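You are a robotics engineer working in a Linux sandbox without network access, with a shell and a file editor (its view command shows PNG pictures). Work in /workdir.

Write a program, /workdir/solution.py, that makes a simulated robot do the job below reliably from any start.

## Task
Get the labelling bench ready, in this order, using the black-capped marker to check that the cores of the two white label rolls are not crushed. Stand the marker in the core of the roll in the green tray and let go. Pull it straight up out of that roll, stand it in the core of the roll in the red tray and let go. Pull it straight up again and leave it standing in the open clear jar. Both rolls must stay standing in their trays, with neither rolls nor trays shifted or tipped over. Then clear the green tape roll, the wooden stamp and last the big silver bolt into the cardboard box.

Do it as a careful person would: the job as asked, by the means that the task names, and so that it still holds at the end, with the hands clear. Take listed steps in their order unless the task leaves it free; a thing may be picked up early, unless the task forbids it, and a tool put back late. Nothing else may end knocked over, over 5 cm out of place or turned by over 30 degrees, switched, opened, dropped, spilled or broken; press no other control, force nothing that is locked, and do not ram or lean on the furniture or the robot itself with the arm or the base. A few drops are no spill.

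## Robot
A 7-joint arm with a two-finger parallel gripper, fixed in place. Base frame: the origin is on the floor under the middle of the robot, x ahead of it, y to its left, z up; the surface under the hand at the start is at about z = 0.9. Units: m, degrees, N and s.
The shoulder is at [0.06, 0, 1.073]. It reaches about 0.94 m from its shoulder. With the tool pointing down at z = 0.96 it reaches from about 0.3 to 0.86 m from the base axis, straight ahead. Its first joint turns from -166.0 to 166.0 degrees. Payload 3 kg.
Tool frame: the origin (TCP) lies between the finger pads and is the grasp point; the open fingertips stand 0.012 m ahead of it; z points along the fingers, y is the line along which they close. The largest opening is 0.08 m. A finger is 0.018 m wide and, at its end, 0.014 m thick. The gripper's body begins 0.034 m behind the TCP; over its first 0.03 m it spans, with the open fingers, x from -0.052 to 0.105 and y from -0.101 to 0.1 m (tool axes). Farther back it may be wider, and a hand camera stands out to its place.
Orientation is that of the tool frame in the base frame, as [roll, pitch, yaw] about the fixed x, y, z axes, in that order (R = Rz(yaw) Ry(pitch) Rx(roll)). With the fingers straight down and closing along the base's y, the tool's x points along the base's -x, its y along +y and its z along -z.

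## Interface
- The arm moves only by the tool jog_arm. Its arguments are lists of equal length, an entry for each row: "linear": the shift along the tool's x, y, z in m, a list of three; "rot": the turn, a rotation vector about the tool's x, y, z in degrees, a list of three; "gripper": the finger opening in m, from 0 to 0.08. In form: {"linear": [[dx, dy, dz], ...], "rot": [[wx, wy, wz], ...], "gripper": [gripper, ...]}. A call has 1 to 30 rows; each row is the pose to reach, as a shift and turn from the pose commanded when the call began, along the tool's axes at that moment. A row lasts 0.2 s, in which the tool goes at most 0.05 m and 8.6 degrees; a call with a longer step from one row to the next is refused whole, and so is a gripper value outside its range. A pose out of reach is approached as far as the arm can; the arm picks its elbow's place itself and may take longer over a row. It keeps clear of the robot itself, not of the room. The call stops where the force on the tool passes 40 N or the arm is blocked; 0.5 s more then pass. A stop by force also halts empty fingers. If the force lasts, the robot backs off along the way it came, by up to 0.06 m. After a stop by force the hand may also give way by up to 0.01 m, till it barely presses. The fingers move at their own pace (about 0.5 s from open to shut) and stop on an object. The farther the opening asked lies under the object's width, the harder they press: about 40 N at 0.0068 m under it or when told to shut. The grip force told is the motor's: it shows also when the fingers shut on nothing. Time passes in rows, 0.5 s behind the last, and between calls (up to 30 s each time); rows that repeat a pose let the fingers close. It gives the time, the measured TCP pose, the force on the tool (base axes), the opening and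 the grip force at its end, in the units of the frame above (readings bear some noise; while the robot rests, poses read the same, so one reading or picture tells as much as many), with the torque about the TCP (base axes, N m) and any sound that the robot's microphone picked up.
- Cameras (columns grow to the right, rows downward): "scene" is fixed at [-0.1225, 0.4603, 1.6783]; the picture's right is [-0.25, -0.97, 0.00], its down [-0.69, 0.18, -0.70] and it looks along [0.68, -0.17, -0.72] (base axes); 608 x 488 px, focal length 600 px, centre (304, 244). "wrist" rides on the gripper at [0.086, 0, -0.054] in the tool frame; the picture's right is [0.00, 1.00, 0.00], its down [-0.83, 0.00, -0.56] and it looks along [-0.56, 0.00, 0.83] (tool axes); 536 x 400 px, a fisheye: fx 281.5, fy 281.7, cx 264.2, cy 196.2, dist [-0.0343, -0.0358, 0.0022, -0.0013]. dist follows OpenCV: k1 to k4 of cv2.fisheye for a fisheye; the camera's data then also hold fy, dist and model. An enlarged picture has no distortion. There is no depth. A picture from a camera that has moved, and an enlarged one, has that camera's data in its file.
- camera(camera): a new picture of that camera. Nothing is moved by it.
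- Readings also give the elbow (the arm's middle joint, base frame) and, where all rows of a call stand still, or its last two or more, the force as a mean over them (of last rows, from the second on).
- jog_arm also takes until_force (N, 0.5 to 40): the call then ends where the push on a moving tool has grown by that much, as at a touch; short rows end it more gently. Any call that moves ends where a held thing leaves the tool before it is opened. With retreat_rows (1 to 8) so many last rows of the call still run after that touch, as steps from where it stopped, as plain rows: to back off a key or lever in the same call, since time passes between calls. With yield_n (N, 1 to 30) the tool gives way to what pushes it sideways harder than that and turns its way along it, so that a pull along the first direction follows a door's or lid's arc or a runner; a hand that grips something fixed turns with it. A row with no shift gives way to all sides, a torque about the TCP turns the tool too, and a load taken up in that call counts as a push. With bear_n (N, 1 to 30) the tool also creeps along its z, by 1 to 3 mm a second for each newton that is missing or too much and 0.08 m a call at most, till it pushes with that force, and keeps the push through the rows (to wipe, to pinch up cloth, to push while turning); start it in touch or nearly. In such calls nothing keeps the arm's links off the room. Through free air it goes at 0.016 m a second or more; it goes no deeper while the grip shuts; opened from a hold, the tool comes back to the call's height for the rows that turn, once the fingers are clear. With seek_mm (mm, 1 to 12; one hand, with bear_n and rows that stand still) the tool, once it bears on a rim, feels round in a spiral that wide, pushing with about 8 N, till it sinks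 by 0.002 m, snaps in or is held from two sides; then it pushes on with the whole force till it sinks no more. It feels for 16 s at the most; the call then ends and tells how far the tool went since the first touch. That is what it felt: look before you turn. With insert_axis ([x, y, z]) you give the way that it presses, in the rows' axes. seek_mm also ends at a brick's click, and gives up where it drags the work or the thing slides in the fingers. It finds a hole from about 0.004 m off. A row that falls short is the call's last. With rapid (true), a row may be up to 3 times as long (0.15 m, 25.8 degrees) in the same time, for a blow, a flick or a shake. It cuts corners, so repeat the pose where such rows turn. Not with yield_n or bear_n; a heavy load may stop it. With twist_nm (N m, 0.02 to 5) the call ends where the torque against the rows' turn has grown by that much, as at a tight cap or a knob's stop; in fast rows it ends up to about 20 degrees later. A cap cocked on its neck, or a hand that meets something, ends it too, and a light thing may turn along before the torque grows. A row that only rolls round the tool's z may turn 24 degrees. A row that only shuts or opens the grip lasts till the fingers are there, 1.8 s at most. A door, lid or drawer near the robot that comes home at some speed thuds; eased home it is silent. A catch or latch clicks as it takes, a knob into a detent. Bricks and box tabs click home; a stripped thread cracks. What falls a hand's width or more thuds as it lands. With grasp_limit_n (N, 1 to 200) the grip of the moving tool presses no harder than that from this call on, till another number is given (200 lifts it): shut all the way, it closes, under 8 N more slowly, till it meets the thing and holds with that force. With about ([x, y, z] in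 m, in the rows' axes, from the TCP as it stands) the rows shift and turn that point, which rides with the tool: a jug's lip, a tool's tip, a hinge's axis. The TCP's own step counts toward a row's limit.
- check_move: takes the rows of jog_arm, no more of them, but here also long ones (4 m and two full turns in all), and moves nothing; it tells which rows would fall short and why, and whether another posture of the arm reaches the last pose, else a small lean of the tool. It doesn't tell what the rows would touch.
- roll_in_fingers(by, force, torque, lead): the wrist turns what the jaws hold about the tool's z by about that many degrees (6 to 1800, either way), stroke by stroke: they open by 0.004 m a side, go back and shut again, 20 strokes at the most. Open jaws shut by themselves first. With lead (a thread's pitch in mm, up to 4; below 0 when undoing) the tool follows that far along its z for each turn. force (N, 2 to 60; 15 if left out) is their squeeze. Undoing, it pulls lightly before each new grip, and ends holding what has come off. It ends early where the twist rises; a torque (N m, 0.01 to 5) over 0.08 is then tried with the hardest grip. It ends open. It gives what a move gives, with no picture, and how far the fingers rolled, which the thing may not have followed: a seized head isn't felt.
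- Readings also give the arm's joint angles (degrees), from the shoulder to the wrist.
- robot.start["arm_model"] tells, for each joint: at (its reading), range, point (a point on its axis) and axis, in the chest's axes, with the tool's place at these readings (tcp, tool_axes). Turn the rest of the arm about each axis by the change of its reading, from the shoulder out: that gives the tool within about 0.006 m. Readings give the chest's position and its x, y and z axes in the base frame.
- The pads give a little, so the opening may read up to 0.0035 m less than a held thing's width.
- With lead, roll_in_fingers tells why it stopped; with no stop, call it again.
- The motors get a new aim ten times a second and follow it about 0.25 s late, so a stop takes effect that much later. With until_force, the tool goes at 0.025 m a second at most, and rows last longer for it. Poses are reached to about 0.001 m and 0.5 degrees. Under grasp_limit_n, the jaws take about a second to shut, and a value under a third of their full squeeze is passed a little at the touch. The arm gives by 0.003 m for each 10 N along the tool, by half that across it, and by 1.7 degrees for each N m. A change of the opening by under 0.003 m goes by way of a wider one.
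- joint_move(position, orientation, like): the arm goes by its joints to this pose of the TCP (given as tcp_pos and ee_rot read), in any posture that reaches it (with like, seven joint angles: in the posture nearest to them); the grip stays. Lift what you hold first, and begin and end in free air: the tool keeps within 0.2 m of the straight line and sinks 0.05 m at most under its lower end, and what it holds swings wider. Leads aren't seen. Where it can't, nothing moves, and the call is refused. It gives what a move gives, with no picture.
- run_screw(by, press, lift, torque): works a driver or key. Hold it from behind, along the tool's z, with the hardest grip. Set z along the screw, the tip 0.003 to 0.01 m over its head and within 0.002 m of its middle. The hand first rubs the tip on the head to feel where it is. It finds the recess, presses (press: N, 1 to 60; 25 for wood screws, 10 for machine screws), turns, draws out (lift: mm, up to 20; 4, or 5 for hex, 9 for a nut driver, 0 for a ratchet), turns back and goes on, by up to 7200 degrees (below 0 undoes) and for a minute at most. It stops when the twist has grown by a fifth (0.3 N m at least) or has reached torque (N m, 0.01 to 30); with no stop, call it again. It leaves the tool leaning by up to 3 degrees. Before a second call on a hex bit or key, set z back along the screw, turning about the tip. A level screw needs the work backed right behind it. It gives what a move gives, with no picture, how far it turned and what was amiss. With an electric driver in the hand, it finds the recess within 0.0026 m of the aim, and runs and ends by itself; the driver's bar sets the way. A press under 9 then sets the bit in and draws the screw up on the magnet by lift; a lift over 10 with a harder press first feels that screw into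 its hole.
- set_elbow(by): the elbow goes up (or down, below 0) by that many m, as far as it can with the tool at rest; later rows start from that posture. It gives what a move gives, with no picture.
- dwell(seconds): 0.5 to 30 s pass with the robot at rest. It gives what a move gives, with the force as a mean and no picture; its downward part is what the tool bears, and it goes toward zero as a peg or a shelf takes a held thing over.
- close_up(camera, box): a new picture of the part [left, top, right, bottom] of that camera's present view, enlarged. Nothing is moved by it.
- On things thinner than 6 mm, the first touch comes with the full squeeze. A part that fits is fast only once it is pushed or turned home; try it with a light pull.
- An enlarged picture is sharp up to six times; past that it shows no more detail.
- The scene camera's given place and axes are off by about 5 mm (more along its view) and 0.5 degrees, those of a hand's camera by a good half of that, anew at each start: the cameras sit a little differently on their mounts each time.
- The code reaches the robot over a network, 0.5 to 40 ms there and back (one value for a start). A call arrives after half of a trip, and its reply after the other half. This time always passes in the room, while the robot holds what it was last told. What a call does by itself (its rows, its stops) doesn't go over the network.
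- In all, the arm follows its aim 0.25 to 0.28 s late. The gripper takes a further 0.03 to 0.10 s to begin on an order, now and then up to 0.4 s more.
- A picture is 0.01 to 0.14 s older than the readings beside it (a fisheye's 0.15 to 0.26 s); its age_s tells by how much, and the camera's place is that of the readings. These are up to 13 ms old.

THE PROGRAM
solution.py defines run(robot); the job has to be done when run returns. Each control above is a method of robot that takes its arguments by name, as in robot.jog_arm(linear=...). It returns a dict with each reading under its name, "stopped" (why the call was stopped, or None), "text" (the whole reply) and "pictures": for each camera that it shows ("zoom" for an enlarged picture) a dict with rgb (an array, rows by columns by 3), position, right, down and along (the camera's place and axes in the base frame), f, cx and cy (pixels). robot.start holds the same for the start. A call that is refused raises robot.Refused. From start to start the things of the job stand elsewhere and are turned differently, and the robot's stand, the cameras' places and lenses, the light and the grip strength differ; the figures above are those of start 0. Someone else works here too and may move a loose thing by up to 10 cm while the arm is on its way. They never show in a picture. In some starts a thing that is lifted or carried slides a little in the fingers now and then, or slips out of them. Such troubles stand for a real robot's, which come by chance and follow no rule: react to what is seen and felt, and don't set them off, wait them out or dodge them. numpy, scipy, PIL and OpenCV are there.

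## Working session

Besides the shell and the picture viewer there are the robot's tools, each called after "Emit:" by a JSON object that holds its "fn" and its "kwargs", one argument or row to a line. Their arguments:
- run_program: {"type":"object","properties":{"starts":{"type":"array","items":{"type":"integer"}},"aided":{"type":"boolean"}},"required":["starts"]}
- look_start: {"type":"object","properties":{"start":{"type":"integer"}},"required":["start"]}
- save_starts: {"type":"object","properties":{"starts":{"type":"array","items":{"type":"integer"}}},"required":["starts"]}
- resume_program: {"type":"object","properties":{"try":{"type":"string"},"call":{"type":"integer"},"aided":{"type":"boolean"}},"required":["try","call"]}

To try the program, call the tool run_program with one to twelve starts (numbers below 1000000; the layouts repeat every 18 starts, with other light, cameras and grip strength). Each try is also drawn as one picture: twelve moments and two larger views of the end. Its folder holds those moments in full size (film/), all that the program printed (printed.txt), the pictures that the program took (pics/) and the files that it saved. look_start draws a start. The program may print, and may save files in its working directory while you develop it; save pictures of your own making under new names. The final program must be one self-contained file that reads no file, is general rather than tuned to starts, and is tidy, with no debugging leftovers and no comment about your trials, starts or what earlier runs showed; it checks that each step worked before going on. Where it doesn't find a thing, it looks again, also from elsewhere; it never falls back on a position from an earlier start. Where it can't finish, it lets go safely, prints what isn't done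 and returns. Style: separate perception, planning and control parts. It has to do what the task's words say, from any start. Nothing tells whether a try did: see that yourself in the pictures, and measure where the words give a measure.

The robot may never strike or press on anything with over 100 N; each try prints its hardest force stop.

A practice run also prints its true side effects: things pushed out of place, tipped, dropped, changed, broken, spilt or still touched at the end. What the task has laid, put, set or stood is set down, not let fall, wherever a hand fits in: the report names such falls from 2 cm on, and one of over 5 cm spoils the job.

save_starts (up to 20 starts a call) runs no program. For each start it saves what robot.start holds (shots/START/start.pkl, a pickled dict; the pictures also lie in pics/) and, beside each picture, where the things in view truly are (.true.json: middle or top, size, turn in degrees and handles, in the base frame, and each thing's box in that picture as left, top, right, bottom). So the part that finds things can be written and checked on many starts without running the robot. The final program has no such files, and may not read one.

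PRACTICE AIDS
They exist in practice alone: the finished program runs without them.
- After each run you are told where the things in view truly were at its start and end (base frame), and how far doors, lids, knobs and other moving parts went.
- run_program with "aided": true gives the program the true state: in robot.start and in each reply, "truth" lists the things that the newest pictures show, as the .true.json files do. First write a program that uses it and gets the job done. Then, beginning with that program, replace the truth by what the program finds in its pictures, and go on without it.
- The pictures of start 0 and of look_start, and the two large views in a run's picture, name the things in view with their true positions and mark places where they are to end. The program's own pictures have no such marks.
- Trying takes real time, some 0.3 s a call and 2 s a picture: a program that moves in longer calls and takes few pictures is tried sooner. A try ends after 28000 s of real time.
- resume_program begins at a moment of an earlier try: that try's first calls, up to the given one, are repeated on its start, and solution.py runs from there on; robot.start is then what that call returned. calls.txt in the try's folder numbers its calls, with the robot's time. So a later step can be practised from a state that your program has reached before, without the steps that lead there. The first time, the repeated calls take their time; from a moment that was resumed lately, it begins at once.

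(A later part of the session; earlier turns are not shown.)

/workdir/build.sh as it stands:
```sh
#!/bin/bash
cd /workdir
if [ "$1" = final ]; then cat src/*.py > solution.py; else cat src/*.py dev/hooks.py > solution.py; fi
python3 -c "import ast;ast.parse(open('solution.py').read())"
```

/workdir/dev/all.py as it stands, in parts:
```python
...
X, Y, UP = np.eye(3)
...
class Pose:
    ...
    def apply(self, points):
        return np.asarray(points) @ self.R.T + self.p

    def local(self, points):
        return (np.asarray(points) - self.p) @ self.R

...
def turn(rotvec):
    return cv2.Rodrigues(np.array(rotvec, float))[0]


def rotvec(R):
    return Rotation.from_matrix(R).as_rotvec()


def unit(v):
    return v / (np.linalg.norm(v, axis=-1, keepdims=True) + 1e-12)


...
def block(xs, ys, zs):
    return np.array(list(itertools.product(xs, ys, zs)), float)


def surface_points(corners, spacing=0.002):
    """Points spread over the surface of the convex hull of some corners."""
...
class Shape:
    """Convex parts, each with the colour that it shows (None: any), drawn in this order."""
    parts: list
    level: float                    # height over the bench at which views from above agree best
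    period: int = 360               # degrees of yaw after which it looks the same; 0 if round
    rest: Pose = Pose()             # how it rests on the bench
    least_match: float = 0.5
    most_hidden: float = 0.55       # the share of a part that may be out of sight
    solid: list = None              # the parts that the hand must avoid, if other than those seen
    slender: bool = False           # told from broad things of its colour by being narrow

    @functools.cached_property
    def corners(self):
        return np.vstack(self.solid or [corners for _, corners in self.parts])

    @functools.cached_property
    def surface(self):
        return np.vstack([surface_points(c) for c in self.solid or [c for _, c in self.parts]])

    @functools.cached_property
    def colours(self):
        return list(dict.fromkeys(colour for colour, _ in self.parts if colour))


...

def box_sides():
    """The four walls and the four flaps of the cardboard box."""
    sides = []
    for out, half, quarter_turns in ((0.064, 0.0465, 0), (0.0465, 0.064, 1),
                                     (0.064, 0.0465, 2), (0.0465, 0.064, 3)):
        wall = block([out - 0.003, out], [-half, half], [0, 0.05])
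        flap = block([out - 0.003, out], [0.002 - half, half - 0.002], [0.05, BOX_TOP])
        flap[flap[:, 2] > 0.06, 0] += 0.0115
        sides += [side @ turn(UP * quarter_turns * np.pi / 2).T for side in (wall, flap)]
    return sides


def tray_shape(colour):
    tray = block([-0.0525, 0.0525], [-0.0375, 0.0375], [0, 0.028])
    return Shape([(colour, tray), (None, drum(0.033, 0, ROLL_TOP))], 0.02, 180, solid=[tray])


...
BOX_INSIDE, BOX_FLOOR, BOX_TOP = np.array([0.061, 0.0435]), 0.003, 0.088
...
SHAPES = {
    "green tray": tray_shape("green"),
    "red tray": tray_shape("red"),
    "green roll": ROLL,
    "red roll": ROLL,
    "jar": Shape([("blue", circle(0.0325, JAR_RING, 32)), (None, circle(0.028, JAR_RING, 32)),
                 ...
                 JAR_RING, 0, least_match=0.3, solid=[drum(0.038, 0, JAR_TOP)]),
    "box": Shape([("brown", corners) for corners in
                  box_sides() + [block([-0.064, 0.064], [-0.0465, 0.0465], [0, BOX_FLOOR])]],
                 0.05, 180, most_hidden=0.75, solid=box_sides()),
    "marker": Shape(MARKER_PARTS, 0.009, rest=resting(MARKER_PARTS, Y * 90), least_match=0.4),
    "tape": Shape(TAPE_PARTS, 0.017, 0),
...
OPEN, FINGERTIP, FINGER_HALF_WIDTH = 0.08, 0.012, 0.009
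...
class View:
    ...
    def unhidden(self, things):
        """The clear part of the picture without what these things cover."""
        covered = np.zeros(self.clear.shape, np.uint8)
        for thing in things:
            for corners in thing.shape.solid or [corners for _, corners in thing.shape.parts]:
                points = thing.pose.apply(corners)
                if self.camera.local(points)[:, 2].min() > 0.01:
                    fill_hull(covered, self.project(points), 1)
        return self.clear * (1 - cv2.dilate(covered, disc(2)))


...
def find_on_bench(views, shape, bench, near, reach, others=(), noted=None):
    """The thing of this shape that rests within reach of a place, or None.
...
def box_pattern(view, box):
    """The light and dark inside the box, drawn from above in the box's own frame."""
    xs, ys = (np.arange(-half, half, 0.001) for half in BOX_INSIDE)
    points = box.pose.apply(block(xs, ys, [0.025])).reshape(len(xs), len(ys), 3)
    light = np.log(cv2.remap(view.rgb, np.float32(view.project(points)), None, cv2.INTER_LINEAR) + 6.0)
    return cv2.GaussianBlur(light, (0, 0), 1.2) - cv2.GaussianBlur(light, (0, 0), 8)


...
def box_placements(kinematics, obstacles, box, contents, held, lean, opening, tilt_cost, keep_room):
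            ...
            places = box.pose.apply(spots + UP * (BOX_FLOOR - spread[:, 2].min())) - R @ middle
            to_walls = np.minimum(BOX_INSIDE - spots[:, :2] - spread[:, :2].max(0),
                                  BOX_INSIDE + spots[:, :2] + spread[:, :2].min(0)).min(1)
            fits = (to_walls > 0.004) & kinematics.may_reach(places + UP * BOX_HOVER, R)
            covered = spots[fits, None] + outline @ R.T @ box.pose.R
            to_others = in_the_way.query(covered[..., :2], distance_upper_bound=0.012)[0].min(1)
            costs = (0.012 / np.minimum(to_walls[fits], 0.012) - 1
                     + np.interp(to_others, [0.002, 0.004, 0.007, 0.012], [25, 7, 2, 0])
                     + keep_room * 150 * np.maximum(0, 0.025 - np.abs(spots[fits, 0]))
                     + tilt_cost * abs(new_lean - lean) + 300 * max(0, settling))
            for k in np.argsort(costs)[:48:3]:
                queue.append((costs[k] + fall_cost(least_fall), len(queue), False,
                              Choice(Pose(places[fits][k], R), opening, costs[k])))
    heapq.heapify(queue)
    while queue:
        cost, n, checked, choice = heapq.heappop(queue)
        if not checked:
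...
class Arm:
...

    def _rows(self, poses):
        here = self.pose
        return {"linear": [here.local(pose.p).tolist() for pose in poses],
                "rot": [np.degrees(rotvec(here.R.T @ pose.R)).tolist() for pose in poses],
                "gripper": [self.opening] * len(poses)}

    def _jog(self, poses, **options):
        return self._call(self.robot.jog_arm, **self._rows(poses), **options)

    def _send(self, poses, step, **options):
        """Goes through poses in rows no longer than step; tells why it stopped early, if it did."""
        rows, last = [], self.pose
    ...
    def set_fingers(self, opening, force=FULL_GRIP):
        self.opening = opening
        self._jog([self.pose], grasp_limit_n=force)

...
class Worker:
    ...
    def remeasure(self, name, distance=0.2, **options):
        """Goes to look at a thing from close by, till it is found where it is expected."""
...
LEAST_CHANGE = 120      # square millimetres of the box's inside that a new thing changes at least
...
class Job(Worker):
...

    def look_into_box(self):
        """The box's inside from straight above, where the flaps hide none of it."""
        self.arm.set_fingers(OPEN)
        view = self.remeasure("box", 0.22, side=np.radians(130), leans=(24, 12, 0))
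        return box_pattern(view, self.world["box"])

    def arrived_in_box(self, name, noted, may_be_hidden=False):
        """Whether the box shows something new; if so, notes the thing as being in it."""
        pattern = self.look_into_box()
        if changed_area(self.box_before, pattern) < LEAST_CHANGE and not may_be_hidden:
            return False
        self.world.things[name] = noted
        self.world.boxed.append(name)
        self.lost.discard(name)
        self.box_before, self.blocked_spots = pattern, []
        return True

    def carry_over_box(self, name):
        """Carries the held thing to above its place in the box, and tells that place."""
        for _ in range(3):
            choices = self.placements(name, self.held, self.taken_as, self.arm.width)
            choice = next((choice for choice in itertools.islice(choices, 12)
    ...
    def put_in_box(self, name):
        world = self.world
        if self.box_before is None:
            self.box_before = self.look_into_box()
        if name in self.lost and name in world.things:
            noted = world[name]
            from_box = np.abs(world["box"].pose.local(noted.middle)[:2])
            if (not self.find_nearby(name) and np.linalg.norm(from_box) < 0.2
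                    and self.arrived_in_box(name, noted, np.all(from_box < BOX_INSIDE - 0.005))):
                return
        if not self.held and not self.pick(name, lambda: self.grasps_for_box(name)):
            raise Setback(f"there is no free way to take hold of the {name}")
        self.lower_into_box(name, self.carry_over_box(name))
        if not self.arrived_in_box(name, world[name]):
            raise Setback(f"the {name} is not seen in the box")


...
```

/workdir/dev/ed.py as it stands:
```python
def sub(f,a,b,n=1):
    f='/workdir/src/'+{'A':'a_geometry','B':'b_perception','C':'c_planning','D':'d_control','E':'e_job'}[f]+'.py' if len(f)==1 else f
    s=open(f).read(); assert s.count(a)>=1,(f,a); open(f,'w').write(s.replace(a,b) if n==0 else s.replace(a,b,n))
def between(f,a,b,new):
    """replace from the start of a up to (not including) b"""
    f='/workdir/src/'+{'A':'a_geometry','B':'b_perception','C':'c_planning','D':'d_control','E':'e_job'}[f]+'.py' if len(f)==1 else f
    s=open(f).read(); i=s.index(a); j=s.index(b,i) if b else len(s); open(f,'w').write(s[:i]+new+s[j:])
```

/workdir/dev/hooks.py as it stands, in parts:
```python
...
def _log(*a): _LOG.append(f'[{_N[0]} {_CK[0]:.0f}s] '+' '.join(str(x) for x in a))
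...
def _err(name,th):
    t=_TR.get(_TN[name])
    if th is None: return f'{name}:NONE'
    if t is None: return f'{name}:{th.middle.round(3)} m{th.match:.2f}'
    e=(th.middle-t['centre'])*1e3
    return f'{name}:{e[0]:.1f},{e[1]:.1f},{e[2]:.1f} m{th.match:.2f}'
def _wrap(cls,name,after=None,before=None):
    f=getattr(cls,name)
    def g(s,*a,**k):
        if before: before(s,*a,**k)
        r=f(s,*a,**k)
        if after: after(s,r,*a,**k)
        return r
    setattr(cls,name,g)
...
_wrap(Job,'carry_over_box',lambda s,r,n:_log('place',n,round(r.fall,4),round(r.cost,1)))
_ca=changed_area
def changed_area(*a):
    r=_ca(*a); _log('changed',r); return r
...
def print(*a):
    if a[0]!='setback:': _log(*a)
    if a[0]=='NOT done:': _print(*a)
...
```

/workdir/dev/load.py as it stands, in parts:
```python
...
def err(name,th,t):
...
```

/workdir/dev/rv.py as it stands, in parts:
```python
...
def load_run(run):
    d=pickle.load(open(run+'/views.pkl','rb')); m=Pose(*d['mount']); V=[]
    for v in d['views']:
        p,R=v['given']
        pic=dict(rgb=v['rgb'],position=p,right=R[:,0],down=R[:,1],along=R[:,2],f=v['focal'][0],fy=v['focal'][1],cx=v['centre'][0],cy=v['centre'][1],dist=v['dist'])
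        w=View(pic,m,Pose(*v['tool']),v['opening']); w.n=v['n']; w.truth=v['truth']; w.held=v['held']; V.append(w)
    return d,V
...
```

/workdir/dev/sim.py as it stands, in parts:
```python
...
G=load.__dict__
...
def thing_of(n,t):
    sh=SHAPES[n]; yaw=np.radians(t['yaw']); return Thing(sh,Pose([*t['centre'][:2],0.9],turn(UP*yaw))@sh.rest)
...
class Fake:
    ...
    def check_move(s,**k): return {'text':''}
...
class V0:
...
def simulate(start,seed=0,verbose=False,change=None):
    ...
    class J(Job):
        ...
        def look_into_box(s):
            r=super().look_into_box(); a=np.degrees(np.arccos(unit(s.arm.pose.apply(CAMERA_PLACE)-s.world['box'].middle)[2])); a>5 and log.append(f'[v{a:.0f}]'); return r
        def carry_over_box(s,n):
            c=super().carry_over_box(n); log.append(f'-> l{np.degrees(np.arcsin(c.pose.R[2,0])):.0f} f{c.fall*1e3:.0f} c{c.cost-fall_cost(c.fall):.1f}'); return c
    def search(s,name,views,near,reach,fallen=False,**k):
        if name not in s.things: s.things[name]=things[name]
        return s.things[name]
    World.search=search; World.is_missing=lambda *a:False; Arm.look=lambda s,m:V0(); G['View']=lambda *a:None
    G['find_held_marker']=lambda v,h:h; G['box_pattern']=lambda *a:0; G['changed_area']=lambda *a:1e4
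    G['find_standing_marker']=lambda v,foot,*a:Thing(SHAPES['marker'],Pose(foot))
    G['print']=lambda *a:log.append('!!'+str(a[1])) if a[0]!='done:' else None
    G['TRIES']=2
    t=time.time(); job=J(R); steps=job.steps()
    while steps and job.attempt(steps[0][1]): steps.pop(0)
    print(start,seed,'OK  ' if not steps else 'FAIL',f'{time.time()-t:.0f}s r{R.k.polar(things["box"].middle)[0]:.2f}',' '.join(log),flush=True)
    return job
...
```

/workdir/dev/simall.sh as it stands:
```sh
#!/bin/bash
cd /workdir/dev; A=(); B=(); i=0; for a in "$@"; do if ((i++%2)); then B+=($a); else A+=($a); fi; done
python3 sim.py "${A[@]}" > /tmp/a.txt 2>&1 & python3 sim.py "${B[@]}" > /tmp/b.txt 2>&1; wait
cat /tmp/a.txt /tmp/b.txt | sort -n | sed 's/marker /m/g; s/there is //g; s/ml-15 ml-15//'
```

```bash
cd /workdir; for s in 50 65 57; do echo == $s; grep -h "CHECK\|SETBACK\|let go\|holding" runs/017_start$s/log.txt | sed 's/would fall short: //' | cut -c1-150 | awk '{k=$3 $5 $6 $7 $8 $9 $10 $11 $12 $13; if($3=="CHECK"){c++; last=$0} else {if(c) print "   (" c " checks) " last; c=0; print}}'; done; cat runs/017_start*/log.txt | grep CHECK | sed 's/.*short[:.]*//; s/[0-9.]\+/N/g' | cut -c1-120 | sort | uniq -c | sort -rn | head -20
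```

```text
== 50
[53 131s] holding marker p[0.4218 0.2692 0.919 ] yaw104 lean38 q[ 27  -1   1 148  63  42  53] w0.0193
[77 162s] let go marker p[0.5464 0.4311 1.0177] yaw-138 lean-50 q[ 28  15  17 133  12 -18 -13] w0.0192 [0.0, -0.7, 1.7] low z 0.9054
[97 185s] holding marker p[0.5491 0.4361 1.0193] yaw-150 lean-15 q[ 49  15  -7 112  -2  39  14] w0.0198
[117 211s] let go marker p[0.4531 0.5342 1.0192] yaw-111 lean-16 q[ 52  16   1 110   6  40 -20] w0.0198 [0.2, 0.0, 0.8] low z 0.9053
[137 235s] holding marker p[0.453  0.5378 1.0193] yaw-150 lean-15 q[ 58  17  -4 108  -8  42  30] w0.0178
[156 260s] let go marker p[0.3668 0.5744 1.0193] yaw-118 lean-15 q[ 57  14   5 113  -2  38   1] w0.0176 [0.8, -0.3, 1.3] low z 0.9055
[186 301s] holding tape p[0.5603 0.3246 0.9194] yaw-120 lean-10 q[ 34  16  -2 124  10  31 -36] w0.0149
[197 318s] let go tape p[0.8528 0.1708 0.9632] yaw179 lean-10 q[ 21  53 -14  57  10  61   9] w0.0149 [0.5, 0.4, -1.2] low z 0.9459
[225 366s] holding stamp p[0.7118 0.3129 0.9598] yaw-166 lean10 q[ 32  46 -11  65   9  80   7] w0.0303
   (10 checks) [236 367s] CHECK 30 row 25, 26, 27, 28, 29, 30 (row 25: joint 7 at its end (1 is at the shoulder); short by 0.003 m and 27.0 degrees; another posture 
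[246 394s] SETBACK the stamp met something on its way into the box
[257 413s] let go stamp p[0.8688 0.1945 0.9767] yaw30 lean19 q[   2   52   17   61   -9   50 -194] w0.0303 [-0.2, -1.0, -1.1] low z 0.915
[283 450s] holding bolt p[0.6666 0.1647 0.915 ] yaw-128 lean-10 q[ 24  22 -10 115  17  36 -50] w0.0087
[294 466s] let go bolt p[0.8515 0.1388 0.963 ] yaw135 lean-10 q[ 25  57 -26  53  14  68  52] w0.0087 [-0.8, -0.6, -1.3] low z 0.948
   (50 checks) [347 470s] CHECK 30 row 20, 21, 22, 23, 24, 25, 26, 27, 28, 29, 30 (row 20: joint 7 at its end (1 is at the shoulder); short by 0.003 m and 75.0 degre
[347 470s] SETBACK there is no free way to a viewpoint
[348 503s] SETBACK there is no free way to a viewpoint
== 65
[54 133s] holding marker p[0.4787 0.1127 0.9185] yaw134 lean38 q[ 44  11 -40 132  37  72  27] w0.0191
[80 164s] let go marker p[0.5459 0.3617 1.0167] yaw-144 lean-51 q[ -20   15   50  122 -129    2  116] w0.0191 [0.5, 0.9, 0.1] low z 0.9045
[83 168s] SETBACK there is no free way to a viewpoint
[93 215s] holding marker p[0.5488 0.368  1.0182] yaw-150 lean-15 q[ 51   8 -15 122   0  36   7] w0.0196
[110 238s] let go marker p[0.4512 0.4628 1.0184] yaw-130 lean-15 q[ 55   7  -5 123   2  36  -2] w0.0196 [-0.5, 0.1, 0.5] low z 0.9046
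[127 258s] holding marker p[0.4503 0.464  1.0187] yaw-135 lean-15 q[ 54   7  -4 123  -2  35   6] w0.0195
[143 282s] let go marker p[0.3246 0.3271 1.0189] yaw-129 lean-15 q[ 55 -25  -4 157  -1  32   1] w0.0195 [-0.2, 0.1, 0.9] low z 0.9047
[176 328s] holding tape p[0.7161 0.3449 0.918 ] yaw135 lean-0 q[ 50  49 -32  75  26  64  60] w0.0147
   (2 checks) [179 328s] CHECK 30 row 25, 26, 27, 28, 29, 30 (row 25: joint 7 at its end (1 is at the shoulder); short by 0.005 m and 77.0 degrees; another posture 
[189 347s] let go tape p[0.8178 0.0844 0.9588] yaw165 lean0 q[ 25  51 -31  64  25  72  11] w0.0146 [1.5, -0.3, 0.4] low z 0.9424
[213 388s] holding stamp p[0.8311 0.2978 0.9598] yaw-151 lean-19 q[ 33  51 -19  65  23  48 -18] w0.0299
[221 405s] let go stamp p[0.7955 0.0584 0.9668] yaw-120 lean-19 q[ 15  36 -17  87  34  53 -77] w0.03 [-0.2, 0.2, -0.1] low z 0.9085
[247 445s] holding bolt p[0.7131 0.2522 0.9132] yaw110 lean0 q[ 37  38 -19  90  14  55  82] w0.0085
   (5 checks) [253 446s] CHECK 30 row 19, 20, 21, 22, 23, 24, 25, 26, 27, 28, 29, 30 (row 19: joint 2, 7 at its end (1 is at the shoulder); short by 0.004 m and 95.
[260 460s] let go bolt p[0.8285 0.0988 0.9585] yaw90 lean0 q[ 20  52 -22  58  18  72  90] w0.0085 [-0.9, 0.5, -0.7] low z 0.9449
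   (60 checks) [323 464s] CHECK 30 row 18, 19, 20, 21, 22, 23, 24, 25, 26, 27, 28, 29, 30 (row 18: joint 7 at its end (1 is at the shoulder); short by 0.002 m and 10
[323 464s] SETBACK there is no free way to a viewpoint
== 57
[50 129s] holding marker p[0.4077 0.2136 0.9183] yaw-48 lean32 q[ 46  -6  -6 152 -50  45 -52] w0.019
[77 162s] let go marker p[0.5118 0.3944 1.0027] yaw-124 lean-57 q[  49    6   -6  128  128   16 -136] w0.0189 [-0.6, 1.0, 0.6] low z 0.905
[97 186s] holding marker p[0.5144 0.4023 1.0178] yaw-135 lean-15 q[ 43   7  -2 123   2  36  -5] w0.0195
[120 212s] let go marker p[0.4181 0.5028 1.0179] yaw-125 lean-14 q[ 49   9   6 120  -2  37   1] w0.0195 [-0.3, -0.1, 0.4] low z 0.9063
[138 233s] holding marker p[0.4156 0.5022 1.0191] yaw-120 lean-15 q[ 47   8   8 121   1  36  -6] w0.0195
[166 266s] let go marker p[0.3084 0.3304 1.0189] yaw-127 lean-15 q[ 46 -26   8 158   8  33  -6] w0.0195 [-0.1, 0.2, 1.0] low z 0.903
[201 319s] holding tape p[0.6608 0.1054 0.9194] yaw-0 lean-10 q[   8   26    2  104    1   60 -171] w0.0144
   (6 checks) [208 320s] CHECK 30 row 23, 24, 25, 26, 27, 28, 29, 30 (row 23: joint 7 at its end (1 is at the shoulder); short by 0.007 m and 98.0 degrees; another 
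[215 341s] let go tape p[0.817  0.221  0.9617] yaw-105 lean-10 q[ 20  50  -9  60  17  66 -67] w0.0143 [0.5, -0.1, -1.1] low z 0.9433
[243 388s] holding stamp p[0.6925 0.5309 0.9595] yaw-151 lean-19 q[ 50  50 -14  66   9  46   8] w0.0301
[254 407s] SETBACK the stamp met something on its way into the box
[264 424s] SETBACK the stamp met something on its way into the box
[272 446s] let go stamp p[0.8498 0.2322 0.9839] yaw150 lean-19 q[ 34  56 -29  55  10  60  46] w0.0298 [-0.8, 0.3, 1.2] low z 0.9255
   (16 checks) [291 449s] CHECK 30 row 21, 22, 23, 24, 25, 26, 27, 28, 29, 30 (row 21: joint 7 at its end (1 is at the shoulder); short by 0.003 m and 63.0 degrees; 
[291 449s] SETBACK there is no free way to a viewpoint
[313 499s] SETBACK there is no free way to take hold of the stamp
[326 517s] SETBACK there is no free way to take hold of the stamp
[339 536s] SETBACK there is no free way to take hold of the stamp
[352 554s] SETBACK there is no free way to take hold of the stamp
     40  by N m and N degrees; anoth
     24  by N m and N
     22  by N m and N degrees; another po
     20  by N m and N degrees; another posture of
     20  by N m and N degrees; an
     20  by N m and N degree
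     14  by N m and N degrees; another posture of the arm reaches the last pose)
     14  by N m and N degrees; another posture of the arm reaches
     12  by N m and N degrees; another posture of the arm
     11  by N m and N degrees; another postur
     11  by N m and N degrees; anothe
     10  by N m and N degrees; another posture o
     10  by N m and N degrees
      8  by N m and N degrees; another
      8  by N m and N degrees;
      7  by N m and N de
      6  by N m and N degrees; another posture of the arm rea
      6  by N m and N degrees; another postu
      6  by N m and N 
      4  by N m and N degrees; another posture of the arm reaches 
```

```bash
cd /workdir; python3 - <<'E'
import pickle,numpy as np
s=pickle.load(open('shots/0/start.pkl','rb'))
print(s['arm_model'])
E
grep -n "check_move" runs/017_start50/calls.txt | tail -45 | cut -c1-200 | head -10
```

```text
{'at': [22.06, -13.99, 1.21, 103.93, 0.29, 90.05, 23.24], 'range': [[-164.0, 164.0], [-99.0, 99.0], [-164.0, 164.0], [6.0, 174.0], [-164.0, 164.0], [-33.0, 179.0], [-209.0, 119.0]], 'point': [[0.06, 0.0, 0.0], [0.06, 0.0, 0.0], [-0.0108, -0.0287, 0.3066], [0.0627, 0.003, 0.3266], [0.4154, 0.1549, 0.4094], [0.4154, 0.1549, 0.4094], [0.4962, 0.1896, 0.3024]], 'axis': [[0.0, 0.0, 1.0], [-0.3756, 0.9268, 0.0], [-0.224, -0.0908, 0.9704], [-0.3946, 0.9189, -0.0051], [0.9189, 0.3946, 0.0008], [-0.3946, 0.9189, -0.0001], [0.0, -0.0001, -1.0]], 'slides': [False, False, False, False, False, False, False], 'tcp': [0.4962, 0.1896, 0.2024], 'tool_axes': [[-1.0, 0.0, 0.0], [0.0, 1.0, -0.0001], [0.0, -0.0001, -1.0]]}
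306:306 474.7 s check_move
307:307 475.2 s check_move
308:308 475.8 s check_move
309:309 476.4 s check_move
310:310 476.9 s check_move
311:311 477.6 s check_move
312:312 478.3 s check_move
313:313 479.0 s check_move
314:314 479.8 s check_move
315:315 480.4 s check_move
```

```bash
cd /workdir; grep CHECK runs/017_start50/log.txt | tail -50 | sed 's/row [0-9, ]* (row/(row/; s/(1 is at the shoulder)//' | cut -c1-130 | head -26; grep CHECK runs/017_start65/log.txt | tail -60 | sed 's/row [0-9, ]* (row/(row/; s/(1 is at the shoulder)//' | cut -c1-130 | head -12
```

```text
[298 470s] CHECK 30 would fall short: (row 29: joint 7 at its end ; short by 0.001 m and 88.0 degrees; another posture of the arm 
[299 470s] CHECK 30 would fall short: (row 27: joint 7 at its end ; short by 0.002 m and 89.0 degrees; another posture of the arm
[300 470s] CHECK 30 would fall short: (row 27: joint 7 at its end ; short by 0.004 m and 85.0 degrees; another posture of the arm
[301 470s] CHECK 30 would fall short: (row 27: joint 7 at its end ; short by 0.002 m and 89.0 degrees; another posture of the arm
[302 470s] CHECK 30 would fall short: (row 27: joint 7 at its end ; short by 0.004 m and 85.0 degrees; another posture of the arm
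[303 470s] CHECK 30 would fall short: (row 25: joint 7 at its end ; short by 0.001 m and 87.0 degrees; another posture of
[304 470s] CHECK 30 would fall short: (row 23: joint 7 at its end ; short by 0.001 m and 80.0 degrees; another po
[305 470s] CHECK 30 would fall short: (row 23: joint 7 at its end ; short by 0.003 m and 72.0 degrees; another po
[306 470s] CHECK 30 would fall short: (row 23: joint 7 at its end ; short by 0.001 m and 80.0 degrees; another po
[307 470s] CHECK 30 would fall short: (row 23: joint 7 at its end ; short by 0.003 m and 72.0 degrees; another po
[308 470s] CHECK 30 would fall short: (row 29: the arm is stretched; short by 0.006 m and 277.0 degrees; another posture of the ar
[309 470s] CHECK 30 would fall short: (row 27: joint 7 at its end ; short by 0.002 m and 91.0 degrees; another posture of the arm
[310 470s] CHECK 30 would fall short: (row 27: joint 7 at its end ; short by 0.004 m and 86.0 degrees; another posture of the arm
[311 470s] CHECK 30 would fall short: (row 27: joint 7 at its end ; short by 0.002 m and 91.0 degrees; another posture of the arm
[312 470s] CHECK 30 would fall short: (row 27: joint 7 at its end ; short by 0.004 m and 86.0 degrees; another posture of the arm
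[313 470s] CHECK 30 would fall short: (row 22: joint 7 at its end ; short by 0.001 m and 91.0 degrees; anothe
[314 470s] CHECK 30 would fall short: (row 21: joint 7 at its end ; short by 0.001 m and 73.0 degrees; an
[315 470s] CHECK 30 would fall short: (row 20: joint 7 at its end ; short by 0.002 m and 73.0 degrees
[316 470s] CHECK 30 would fall short: (row 21: joint 7 at its end ; short by 0.001 m and 73.0 degrees; an
[317 470s] CHECK 30 would fall short: (row 20: joint 7 at its end ; short by 0.002 m and 73.0 degrees
[318 470s] CHECK 30 would fall short: (row 25: joint 7 at its end ; short by 0.001 m and 90.0 degrees; another posture of
[319 470s] CHECK 30 would fall short: (row 23: joint 7 at its end ; short by 0.001 m and 82.0 degrees; another po
[320 470s] CHECK 30 would fall short: (row 23: joint 7 at its end ; short by 0.003 m and 72.0 degrees; another po
[321 470s] CHECK 30 would fall short: (row 23: joint 7 at its end ; short by 0.001 m and 82.0 degrees; another po
[322 470s] CHECK 30 would fall short: (row 23: joint 7 at its end ; short by 0.003 m and 72.0 degrees; another po
[323 470s] CHECK 30 would fall short: (row 25: joint 7 at its end ; short by 0.002 m and 100.0 degrees; another posture o
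[264 464s] CHECK 30 would fall short: (row 24: joint 7 at its end ; short by 0.001 m and 129.0 degrees; another postu
[265 464s] CHECK 30 would fall short: (row 22: joint 7 at its end ; short by 0.001 m and 118.0 degrees; anoth
[266 464s] CHECK 30 would fall short: (row 22: joint 7 at its end ; short by 0.004 m and 109.0 degrees; anoth
[267 464s] CHECK 30 would fall short: (row 22: joint 7 at its end ; short by 0.001 m and 118.0 degrees; anoth
[268 464s] CHECK 30 would fall short: (row 22: joint 7 at its end ; short by 0.004 m and 109.0 degrees; anoth
[269 464s] CHECK 30 would fall short: (row 28: the arm is stretched; short by 0.003 m and 303.0 degrees; another posture of the ar
[270 464s] CHECK 30 would fall short: (row 25: joint 7 at its end ; short by 0.002 m and 126.0 degrees; another posture o
[271 464s] CHECK 30 would fall short: (row 25: joint 7 at its end ; short by 0.005 m and 120.0 degrees; another posture o
[272 464s] CHECK 30 would fall short: (row 25: joint 7 at its end ; short by 0.002 m and 126.0 degrees; another posture o
[273 464s] CHECK 30 would fall short: (row 25: joint 7 at its end ; short by 0.005 m and 120.0 degrees; another posture o
[274 464s] CHECK 30 would fall short: (row 22: joint 7 at its end ; short by 0.001 m and 120.0 degrees; anoth
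[275 464s] CHECK 30 would fall short: (row 20: joint 7 at its end ; short by 0.001 m and 114.0 degree
```

```bash
cd /workdir; cat > solution.py <<'E'
import numpy as np
from scipy.spatial.transform import Rotation as Ro
def run(robot):
    print(robot.start['joint angles'])
    for total in (200,-200,-225,120):
      for tilt in (0,20):
        a=np.linspace(0,total,30)
        R=[Ro.from_rotvec([np.radians(tilt)*t/total,0,0])*Ro.from_rotvec([0,0,np.radians(t)]) for t in a]
        w=[r.as_rotvec() for r in R]
        u=[];last=np.zeros(3)
        for v in w:
            o=v-2*np.pi*v/(np.linalg.norm(v)+1e-9)
            last=min((v,o),key=lambda x:np.linalg.norm(x-last));u.append(last)
        for n,rows in (('wrapped',w),('unwrapped',u)):
            try: t=robot.check_move(linear=[[0,0,0]]*30,rot=np.degrees(rows).tolist(),gripper=[0.08]*30)['text']
            except robot.Refused as e: t='REF '+str(e)
            print(total,tilt,n,t[:200].replace('\n',' '))
E
```

```text
(no output)
```

Emit:
{"fn": "run_program", "kwargs": {
  "starts": [0],
  "aided": true
}}

```text
start 0: the program ran to its end; ended at 1 s after 16 calls; force stops 0; side effects: none; picture: runs/018_start0/film.png
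truly, at the start (base frame, m): marker pen middle [0.41, 0.31, 0.909], turned -132.0 degrees; pass tray middle [0.552, 0.438, 0.914], turned -135.0 degrees; table stand middle [-0.605, -1.644, 0.37], turned -135.0 degrees; reject tray middle [0.453, 0.537, 0.914], turned -135.0 degrees; sample jar middle [0.366, 0.574, 0.941], turned -135.0 degrees; insulating tape middle [0.575, 0.291, 0.909], turned -128.0 degrees; cardboard box middle [0.633, 0.149, 0.944], turned 57.0 degrees; rubber stamp middle [0.793, 0.226, 0.939], turned -44.0 degrees; bolt middle [0.674, 0.414, 0.909], turned -155.0 degrees; label roll middle [0.552, 0.438, 0.933], turned -135.0 degrees; label roll middle [0.453, 0.537, 0.933], turned -135.0 degrees
truly, at the end (base frame, m): marker pen middle [0.41, 0.31, 0.909], turned -132.0 degrees; pass tray middle [0.552, 0.438, 0.914], turned -135.0 degrees; table stand middle [-0.605, -1.644, 0.37], turned -135.0 degrees; reject tray middle [0.453, 0.537, 0.914], turned -135.0 degrees; sample jar middle [0.366, 0.574, 0.941], turned -135.0 degrees; insulating tape middle [0.575, 0.291, 0.909], turned -128.0 degrees; cardboard box middle [0.633, 0.149, 0.944], turned 57.0 degrees; rubber stamp middle [0.793, 0.226, 0.939], turned -44.0 degrees; bolt middle [0.674, 0.414, 0.909], turned -155.0 degrees; label roll middle [0.552, 0.438, 0.933], turned -135.0 degrees; label roll middle [0.453, 0.537, 0.933], turned -135.0 degrees
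[22.1, -14.0, 1.2, 103.9, 0.3, 90.0, 23.2]
200 0 wrapped would fall short: row 24, 25, 26, 27, 28 (row 24: joint 7 at its end (1 is at the shoulder); short by 0.0 m and 5.0 degrees; another posture of the arm reaches the last pose)
200 0 unwrapped would fall short: row 24, 25, 26, 27, 28, 29, 30 (row 24: joint 7 at its end (1 is at the shoulder); short by 0.0 m and 5.0 degrees; another posture of the arm reaches the last pose)
200 20 wrapped would fall short: row 26, 27, 28 (row 26: joint 2, 7 at its end (1 is at the shoulder); short by 0.002 m and 9.0 degrees; another posture of the arm reaches the last pose)
200 20 unwrapped would fall short: row 26, 27, 28, 29, 30 (row 26: joint 2, 7 at its end (1 is at the shoulder); short by 0.002 m and 9.0 degrees; another posture of the arm reaches the last pose)
-200 0 wrapped would fall short: row 28, 29, 30 (row 28: joint 7 at its end (1 is at the shoulder); short by 0.0 m and 21.0 degrees; another posture of the arm reaches the last pose)
-200 0 unwrapped every row is in reach
-200 20 wrapped would fall short: row 28, 29 (row 28: joint 2, 7 at its end (1 is at the shoulder); short by 0.002 m and 11.0 degrees; another posture of the arm reaches the last pose)
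-200 20 unwrapped every row is in reach
-225 0 wrapped would fall short: row 25, 26, 27 (row 25: joint 7 at its end (1 is at the shoulder); short by 0.002 m and 20.0 degrees; another posture of the arm reaches the last pose)
-225 0 unwrapped every row is in reach
-225 20 wrapped would fall short: row 25, 26 (row 25: joint 2, 7 at its end (1 is at the shoulder); short by 0.002 m and 12.0 degrees; another posture of the arm reaches the last pose)
-225 20 unwrapped every row is in reach
120 0 wrapped every row is in reach
120 0 unwrapped every row is in reach
120 20 wrapped every row is in reach
120 20 unwrapped every row is in reach
```

```bash
cd /workdir/dev; cat > /tmp/e.py <<'E'
import sys; sys.path.insert(0,'/workdir/dev')
from ed import *
between('D','    def _rows(self, poses):','    def _jog(','''    def _rows(self, poses):
        """Poses as rows; the turns run on past half a circle instead of jumping back."""
        here, turns = self.pose, [np.zeros(3)]
        for pose in poses:
            short = rotvec(here.R.T @ pose.R)
            turns.append(min(short, short - 2 * np.pi * unit(short),
                             key=lambda spin: np.linalg.norm(spin - turns[-1])))
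        return {"linear": [here.local(pose.p).tolist() for pose in poses],
                "rot": np.degrees(turns[1:]).tolist(), "gripper": [self.opening] * len(poses)}

''')
sub('C','keep_room * 150 *','keep_room * 500 *')
sub('B','''            for corners in thing.shape.solid or [corners for _, corners in thing.shape.parts]:
                points = thing.pose.apply(corners)''','''            for corners in thing.shape.cover:
                points = thing.pose.apply(corners)''')
E
python3 /tmp/e.py; cd ..; grep -n "unhidden" src/*.py
```

```text
src/b_perception.py:122:    def unhidden(self, things):
src/b_perception.py:335:    masks = [view.unhidden(others) for view in views]
src/b_perception.py:364:    masks = [view.unhidden(things) for view in views]
src/e_job.py:60:        fit = OutlineFit([view], [view.unhidden(self.others(name))], thing.shape, thing.pose)
src/e_job.py:139:            view.clear = view.unhidden([Thing(self.held.shape, view.tool @ self.held.pose)])
```

```bash
cd /workdir/dev; cat > /tmp/e.py <<'E'
import sys; sys.path.insert(0,'/workdir/dev')
from ed import *
sub('B','for corners in thing.shape.cover:','for corners in thing.shape.body:')
sub('A','''    @functools.cached_property
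    def corners(self):
        return np.vstack(self.solid or [corners for _, corners in self.parts])

    @functools.cached_property
    def surface(self):
        return np.vstack([surface_points(c) for c in self.solid or [c for _, c in self.parts]])
''','''    @functools.cached_property
    def body(self):
        return self.solid or [corners for _, corners in self.parts]

    @functools.cached_property
    def corners(self):
        return np.vstack(self.body)

    @functools.cached_property
    def surface(self):
        return np.vstack([surface_points(corners) for corners in self.body])
''')
between('A','def box_sides():','def tray_shape','''def box_parts():
    """The four walls, the four flaps and the floor of the cardboard box."""
    parts = []
    for out, half, quarter_turns in ((0.064, 0.0465, 0), (0.0465, 0.064, 1),
                                     (0.064, 0.0465, 2), (0.0465, 0.064, 3)):
        wall = block([out - 0.003, out], [-half, half], [0, 0.05])
        flap = block([out - 0.003, out], [0.002 - half, half - 0.002], [0.05, BOX_TOP])
        flap[flap[:, 2] > 0.06, 0] += 0.0115
        parts += [side @ turn(UP * quarter_turns * np.pi / 2).T for side in (wall, flap)]
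    parts.append(block([-0.064, 0.064], [-0.0465, 0.0465], [0, BOX_FLOOR]))
    return [("brown", corners) for corners in parts]


''')
between('A','    "box": Shape([("brown"','    "marker": Shape','''    "box": Shape(box_parts(), 0.05, 180, most_hidden=0.75),
''')
between('E','    def look_into_box(self):','    def carry_over_box','''    def look_into_box(self):
        """A view from straight above, where the flaps hide none of the box's inside."""
        self.arm.set_fingers(OPEN)
        return self.remeasure("box", 0.22, side=np.radians(130), leans=(24, 12, 0))

    def arrived_in_box(self, name, noted, may_be_hidden=False):
        """Whether the box shows something new; if so, notes the thing as being in it."""
        world, view = self.world, self.look_into_box()
        pattern = box_pattern(view, world["box"])
        if changed_area(self.box_before, pattern) < LEAST_CHANGE and not may_be_hidden:
            return False
        if name == "tape":      # it stands out against the cardboard, and so can be measured
            noted = find_on_bench([view], SHAPES[name], world.bench + BOX_FLOOR,
                                  world["box"].middle, 0.04) or noted
        world.things[name] = noted
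        world.boxed.append(name)
        self.lost.discard(name)
        self.box_before, self.blocked_spots = pattern, []
        return True

''')
sub('E','self.box_before = self.look_into_box()','self.box_before = box_pattern(self.look_into_box(), world["box"])')
sub('/workdir/dev/sim.py',"G['box_pattern']=lambda *a:0;","G['box_pattern']=lambda *a:0; G['find_on_bench']=lambda *a:None;")
sub('/workdir/dev/hooks.py',"_ca=changed_area","_wrap(Job,'arrived_in_box',lambda s,r,n,*a:_log('arrived',r,_err(n,s.world.things.get(n))))\n_ca=changed_area")
E
python3 /tmp/e.py; cd ..; ./build.sh; cat dev/rv.py dev/load.py; sed -n 1,40p dev/fit.py
```

```text
from load import *
def load_run(run):
    d=pickle.load(open(run+'/views.pkl','rb')); m=Pose(*d['mount']); V=[]
    for v in d['views']:
        p,R=v['given']
        pic=dict(rgb=v['rgb'],position=p,right=R[:,0],down=R[:,1],along=R[:,2],f=v['focal'][0],fy=v['focal'][1],cx=v['centre'][0],cy=v['centre'][1],dist=v['dist'])
        w=View(pic,m,Pose(*v['tool']),v['opening']); w.n=v['n']; w.truth=v['truth']; w.held=v['held']; V.append(w)
    return d,V
def world_of(d,V,n=8):
    w=World(); w.mount=Pose(*d['mount']); w.bench=d['bench']; w.furniture=d['furniture']; w.bare=d['bare']
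    k=Kinematics(d['start']); w.search_all(SHAPES,V[:n],k.from_polar(0.62,d['azimuth'],0)); return w,k
def map_image(w,mid):
    im=np.zeros((500,500,3),np.uint8); G=Grid(mid,0.7,0.0028,0)
    for p in w.bare: cv2.circle(im,tuple(G.cells(p).astype(int)),1,(60,120,160),-1)
    for p in np.vstack([w.furniture]+[t.top for t in w.things.values()]): cv2.circle(im,tuple(G.cells(p).astype(int)),1,(255,int((p[2]-0.9)*850),0),-1)
    return im[::-1]
import os
os.environ['OMP_NUM_THREADS']='1'; os.environ['OPENBLAS_NUM_THREADS']='1'
import glob,sys,pickle,time,json
exec(compile(''.join(open(f).read() for f in sorted(glob.glob('/workdir/src/*.py'))),'/workdir/dev/all.py','exec'))
open('/workdir/dev/all.py','w').write(''.join(open(f).read() for f in sorted(glob.glob('/workdir/src/*.py'))))
cv2.setNumThreads(1)
TN={'green tray':'pass tray','red tray':'reject tray','green roll':'pass tray','red roll':'reject tray','jar':'sample jar','box':'cardboard box','marker':'marker pen','tape':'insulating tape','stamp':'rubber stamp','bolt':'bolt'}
def err(name,th,t):
    if th is None: return f'{name}: NONE'
    ax=th.pose.R[:,2] if name in('marker','bolt') else th.pose.R[:,0]
    if name=='bolt': ax=-ax
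    per=th.shape.period
    dy=(np.degrees(heading(ax))-t['yaw']+per/2)%per-per/2 if per else 0
    e=(th.middle-t['centre'])*1e3
    return f'{name}: {e[0]:.1f},{e[1]:.1f},{dy:.0f}d m{th.match:.2f}'
import sys
from rv import *
from PIL import Image
from sim import thing_of
def true_world(v,d):
    w=World(); w.bench=d['bench']
    for n in SHAPES:
        t=v.truth.get(TN[n])
        if t and t['centre'][2]<0.946 and not(v.held and v.held[0]==n):
            th=thing_of(n,t); w.things[n]=Thing(th.shape,th.pose.shifted(UP*(d['bench']-0.9)))
    w.boxed=[n for n in('tape','stamp','bolt') if n in w.things and np.linalg.norm((w[n].middle-w['box'].middle)[:2])<0.05]
    if v.held: v.clear=v.unhidden([Thing(SHAPES[v.held[0]],v.tool@Pose(*v.held[1:]))])
    return w
def outline(im,v,th,col):
    for c,p in th.parts:
        cv2.polylines(im,[cv2.convexHull(np.int32(v.project(p)*8))],True,col,1,cv2.LINE_AA,3)
if __name__=='__main__':
  ims=[]
  for a in sys.argv[1:]:
    run,n,name=a.split(':'); d,V=load_run(glob.glob(f'/workdir/runs/{run}')[0]); v=min(V,key=lambda v:abs(v.n-int(n)))
    w=true_world(v,d); t=w[name]; lm=t.shape.least_match; t.shape.least_match=-1; f=w.search(name,[v],t.middle,0.02); t.shape.least_match=lm
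    print(a,err(name,f,v.truth[TN[name]]),'true pose match',OutlineFit([v],[v.unhidden(w.others(name))],t.shape,t.pose).match(t.pose))
    m=v.colours[t.shape.colours[0]]; im=np.uint8(np.dstack([m,m,m*v.clear+0.3*(1-v.clear)])*255).copy()
    outline(im,v,t,(0,255,0))
    if f: outline(im,v,f,(255,0,0))
    ims.append(im)
  while len(ims)%2 and len(ims)>1: ims.append(ims[0]*0)
  Image.fromarray(np.vstack([np.hstack(ims[i:i+2]) for i in range(0,len(ims),2)])).save('/tmp/a.png')
```

```bash
cd /workdir/dev; cat > t10.py <<'E'
from rv import *
from sim import thing_of
for run in sorted(glob.glob('/workdir/runs/017_*')):
    d,V=load_run(run); out=[]
    for v in V:
        t=v.truth.get('insulating tape'); b=v.truth.get('cardboard box')
        if v.held or not t or np.linalg.norm(np.subtract(t['centre'],b['centre'])[:2])>0.05: continue
        if np.linalg.norm((v.camera.p-b['centre'])[:2])>0.06: continue
        f=find_on_bench([v],SHAPES['tape'],d['bench']+BOX_FLOOR,np.array(b['centre']),0.04)
        out.append(f'{v.n}:'+err('tape',f,t)[6:]+' x%.0f'%(thing_of('box',b).pose.local(t['centre'])[0]*1e3))
    print(run[-7:],out[:3])
E
python3 t10.py; ./simall.sh 57 50 65 36 46 0 1 2 3 4 5 6 7 8 9 10 11 12 13 14 15 16 17 2>&1 | cut -c1-220
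```

```text
start36 ['256:-0.3,-0.6,0d m0.73 x27', '295:0.0,-0.7,0d m0.73 x27', '333:-0.5,-0.7,0d m0.60 x27']
start46 ['270:-0.6,0.1,0d m0.74 x-22', '310:-0.8,-0.4,0d m0.73 x-22', '351:0.4,-0.8,0d m0.67 x-22']
start50 ['205:-0.2,-0.1,0d m0.73 x-20', '264:-0.3,0.4,0d m0.72 x-20', '362:-0.2,0.6,0d m0.61 x-20']
start56 ['247:0.0,-1.1,0d m0.74 x18', '282:-0.6,-1.0,0d m0.74 x18', '322:-0.1,-1.1,0d m0.65 x18']
start57 ['222:-0.3,-0.2,0d m0.73 x9']
start58 ['201:0.1,-0.3,0d m0.72 x-24', '240:0.1,0.1,0d m0.71 x-25', '311:0.1,0.5,0d m0.58 x-25']
start60 ['247:-0.3,0.1,0d m0.73 x-12', '285:-0.2,-0.4,0d m0.72 x-12', '324:0.4,0.1,0d m0.66 x-12']
start61 ['202:-0.3,0.8,0d m0.73 x-18', '241:-0.3,0.9,0d m0.72 x-18', '330:-0.3,0.5,0d m0.62 x-18']
start65 ['197:-0.1,0.5,0d m0.75 x20', '228:-0.7,0.4,0d m0.75 x20', '337:-0.6,0.5,0d m0.63 x20']
start66 ['192:-1.3,0.6,0d m0.72 x10', '201:NONE x10', '209:NONE x10']





                         ~~~~^^^^^^^
                         ~~~~^^^^^^^
                         ~~~~^^^^^^^
                         ~~~~^^^^^^^
                         ~~~~^^^^^^^
                        ~~~~^^^^^^^^^^^^^^^^^^^^^^^^^^^^^^^^^^^^^^^^^^
                        ~~~~^^^^^^^^^^^^^^^^^^^^^^^^^^^^^^^^^^^^^^^^^^
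                        ~~~~^^^^^^^^^^^^^^^^^^^^^^^^^^^^^^^^^^^^^^^^^^
                        ~~~~^^^^^^^^^^^^^^^^^^^^^^^^^^^^^^^^^^^^^^^^^^
                        ~~~~^^^^^^^^^^^^^^^^^^^^^^^^^^^^^^^^^^^^^^^^^^
         ~~~~~~~~^^^^^^^^^^^^^^^^^^^^^^^^
         ~~~~~~~~^^^^^^^^^^^^^^^^^^^^^^^^
         ~~~~~~~~^^^^^^^^^^^^^^^^^^^^^^^^
         ~~~~~~~~^^^^^^^^^^^^^^^^^^^^^^^^
         ~~~~~~~~^^^^^^^^^^^^^^^^^^^^^^^^
    T=truth_of(start); R=Fake(start); log=[]
    T=truth_of(start); R=Fake(start); log=[]
    T=truth_of(start); R=Fake(start); log=[]
    T=truth_of(start); R=Fake(start); log=[]
    T=truth_of(start); R=Fake(start); log=[]
    s.start=pickle.load(open(f'/workdir/shots/{start}/start.pkl','rb')); s.k=Kinematics(s.start)
    s.start=pickle.load(open(f'/workdir/shots/{start}/start.pkl','rb')); s.k=Kinematics(s.start)
    s.start=pickle.load(open(f'/workdir/shots/{start}/start.pkl','rb')); s.k=Kinematics(s.start)
    s.start=pickle.load(open(f'/workdir/shots/{start}/start.pkl','rb')); s.k=Kinematics(s.start)
    s.start=pickle.load(open(f'/workdir/shots/{start}/start.pkl','rb')); s.k=Kinematics(s.start)
    try: simulate(int(st),int(seed or 0))
    try: simulate(int(st),int(seed or 0))
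    try: simulate(int(st),int(seed or 0))
    try: simulate(int(st),int(seed or 0))
    try: simulate(int(st),int(seed or 0))
  File "/workdir/dev/sim.py", line 32, in __init__
  File "/workdir/dev/sim.py", line 32, in __init__
  File "/workdir/dev/sim.py", line 32, in __init__
  File "/workdir/dev/sim.py", line 32, in __init__
  File "/workdir/dev/sim.py", line 32, in __init__
  File "/workdir/dev/sim.py", line 56, in simulate
  File "/workdir/dev/sim.py", line 56, in simulate
  File "/workdir/dev/sim.py", line 56, in simulate
  File "/workdir/dev/sim.py", line 56, in simulate
  File "/workdir/dev/sim.py", line 56, in simulate
  File "/workdir/dev/sim.py", line 98, in <module>
  File "/workdir/dev/sim.py", line 98, in <module>
  File "/workdir/dev/sim.py", line 98, in <module>
  File "/workdir/dev/sim.py", line 98, in <module>
  File "/workdir/dev/sim.py", line 98, in <module>
0 0 OK   26s r0.59 ml26  tape l0 -> l0 f38 c1.3 stamp l-0 -> l-0 f0 c0.0 bolt l0 -> l0 f43 c0.0
FileNotFoundError: [Errno 2] No such file or directory: '/workdir/shots/36/start.pkl'
FileNotFoundError: [Errno 2] No such file or directory: '/workdir/shots/46/start.pkl'
FileNotFoundError: [Errno 2] No such file or directory: '/workdir/shots/50/start.pkl'
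FileNotFoundError: [Errno 2] No such file or directory: '/workdir/shots/57/start.pkl'
FileNotFoundError: [Errno 2] No such file or directory: '/workdir/shots/65/start.pkl'
1 0 OK   29s r0.54 ml32  tape l0 -> l0 f38 c1.2 stamp l-0 -> l-0 f0 c0.1 bolt l-0 -> l0 f43 c0.0
2 0 OK   56s r0.84 ml0 ml38  tape l-10 -> l-19 f41 c3.1 stamp l0 -> l-19 f0 c7.7 bolt l-10 -> l-19 f46 c1.9
3 0 OK   47s r0.82 ml32  tape l-10 -> l-10 f41 c1.3 stamp l-24 -> l-24 f32 c4.9 bolt l0 -> l-10 f43 c1.8
4 0 OK   25s r0.54 ml26  tape l0 -> l0 f38 c1.2 stamp l-19 -> l-19 f5 c2.7 bolt l0 -> l0 f43 c0.0
5 0 OK   28s r0.58 ml38  tape l0 -> l0 f38 c1.3 stamp l-10 -> l-10 f0 c0.0 bolt l-0 -> l-0 f43 c0.0
6 0 OK   39s r0.81 ml38  tape l-10 -> l-10 f41 c1.2 stamp l-19 -> l-19 f25 c0.2 bolt l19 -> l0 f33 c3.1
7 0 OK   23s r0.80 ml38  tape l-25 -> l-10 f32 c4.6 stamp l19 -> l19 f5 c0.0 bolt l0 -> l0 f43 c0.0
8 0 OK   28s r0.63 ml0 ml38  tape l-10 -> l0 f32 c3.4 stamp l0 -> l0 f1 c1.0 bolt l-10 -> l0 f37 c1.8
9 0 OK   32s r0.81 ml38  tape l-10 -> l-10 f40 c1.3 stamp l-10 -> l-25 f6 c4.5 bolt l0 -> l-10 f42 c1.8
10 0 OK   22s r0.68 ml-0 ml32  tape l-0 -> l-0 f38 c1.3 stamp l-10 -> l-10 f8 c0.2 bolt l33 -> l0 f44 c3.0
11 0 OK   16s r0.76 ml38  tape l0 -> l0 f38 c1.2 stamp l-19 -> l-10 f7 c2.6 bolt l0 -> l0 f43 c0.0
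12 0 OK   22s r0.67 ml38  tape l0 -> l0 f38 c1.3 stamp l-10 -> l-10 f1 c0.1 bolt l0 -> l0 f43 c0.0
13 0 OK   18s r0.75 ml38  tape l0 -> l0 f38 c1.3 stamp l22 -> l27 f9 c2.1 bolt l0 -> l0 f43 c0.0
14 0 OK   30s r0.82 ml38  tape l-10 -> l-10 f41 c1.3 stamp l-10 -> l-10 f6 c0.4 bolt l-10 -> l10 f42 c3.5
15 0 OK   25s r0.55 ml38  tape l-0 -> l0 f38 c1.3 stamp l-0 -> l-0 f0 c0.2 bolt l-10 -> l0 f37 c1.8
16 0 OK   31s r0.54 ml0 ml38  tape l0 -> l0 f38 c1.2 stamp l-0 -> l0 f0 c0.2 bolt l10 -> l0 f37 c1.8
17 0 OK   25s r0.73 ml-0 ml38  tape l0 -> l0 f38 c1.2 stamp l0 -> l0 f0 c0.1 bolt l0 -> l0 f43 c0.0
36 k (most recent call last):
46 k (most recent call last):
50 k (most recent call last):
57 k (most recent call last):
65 k (most recent call last):
```

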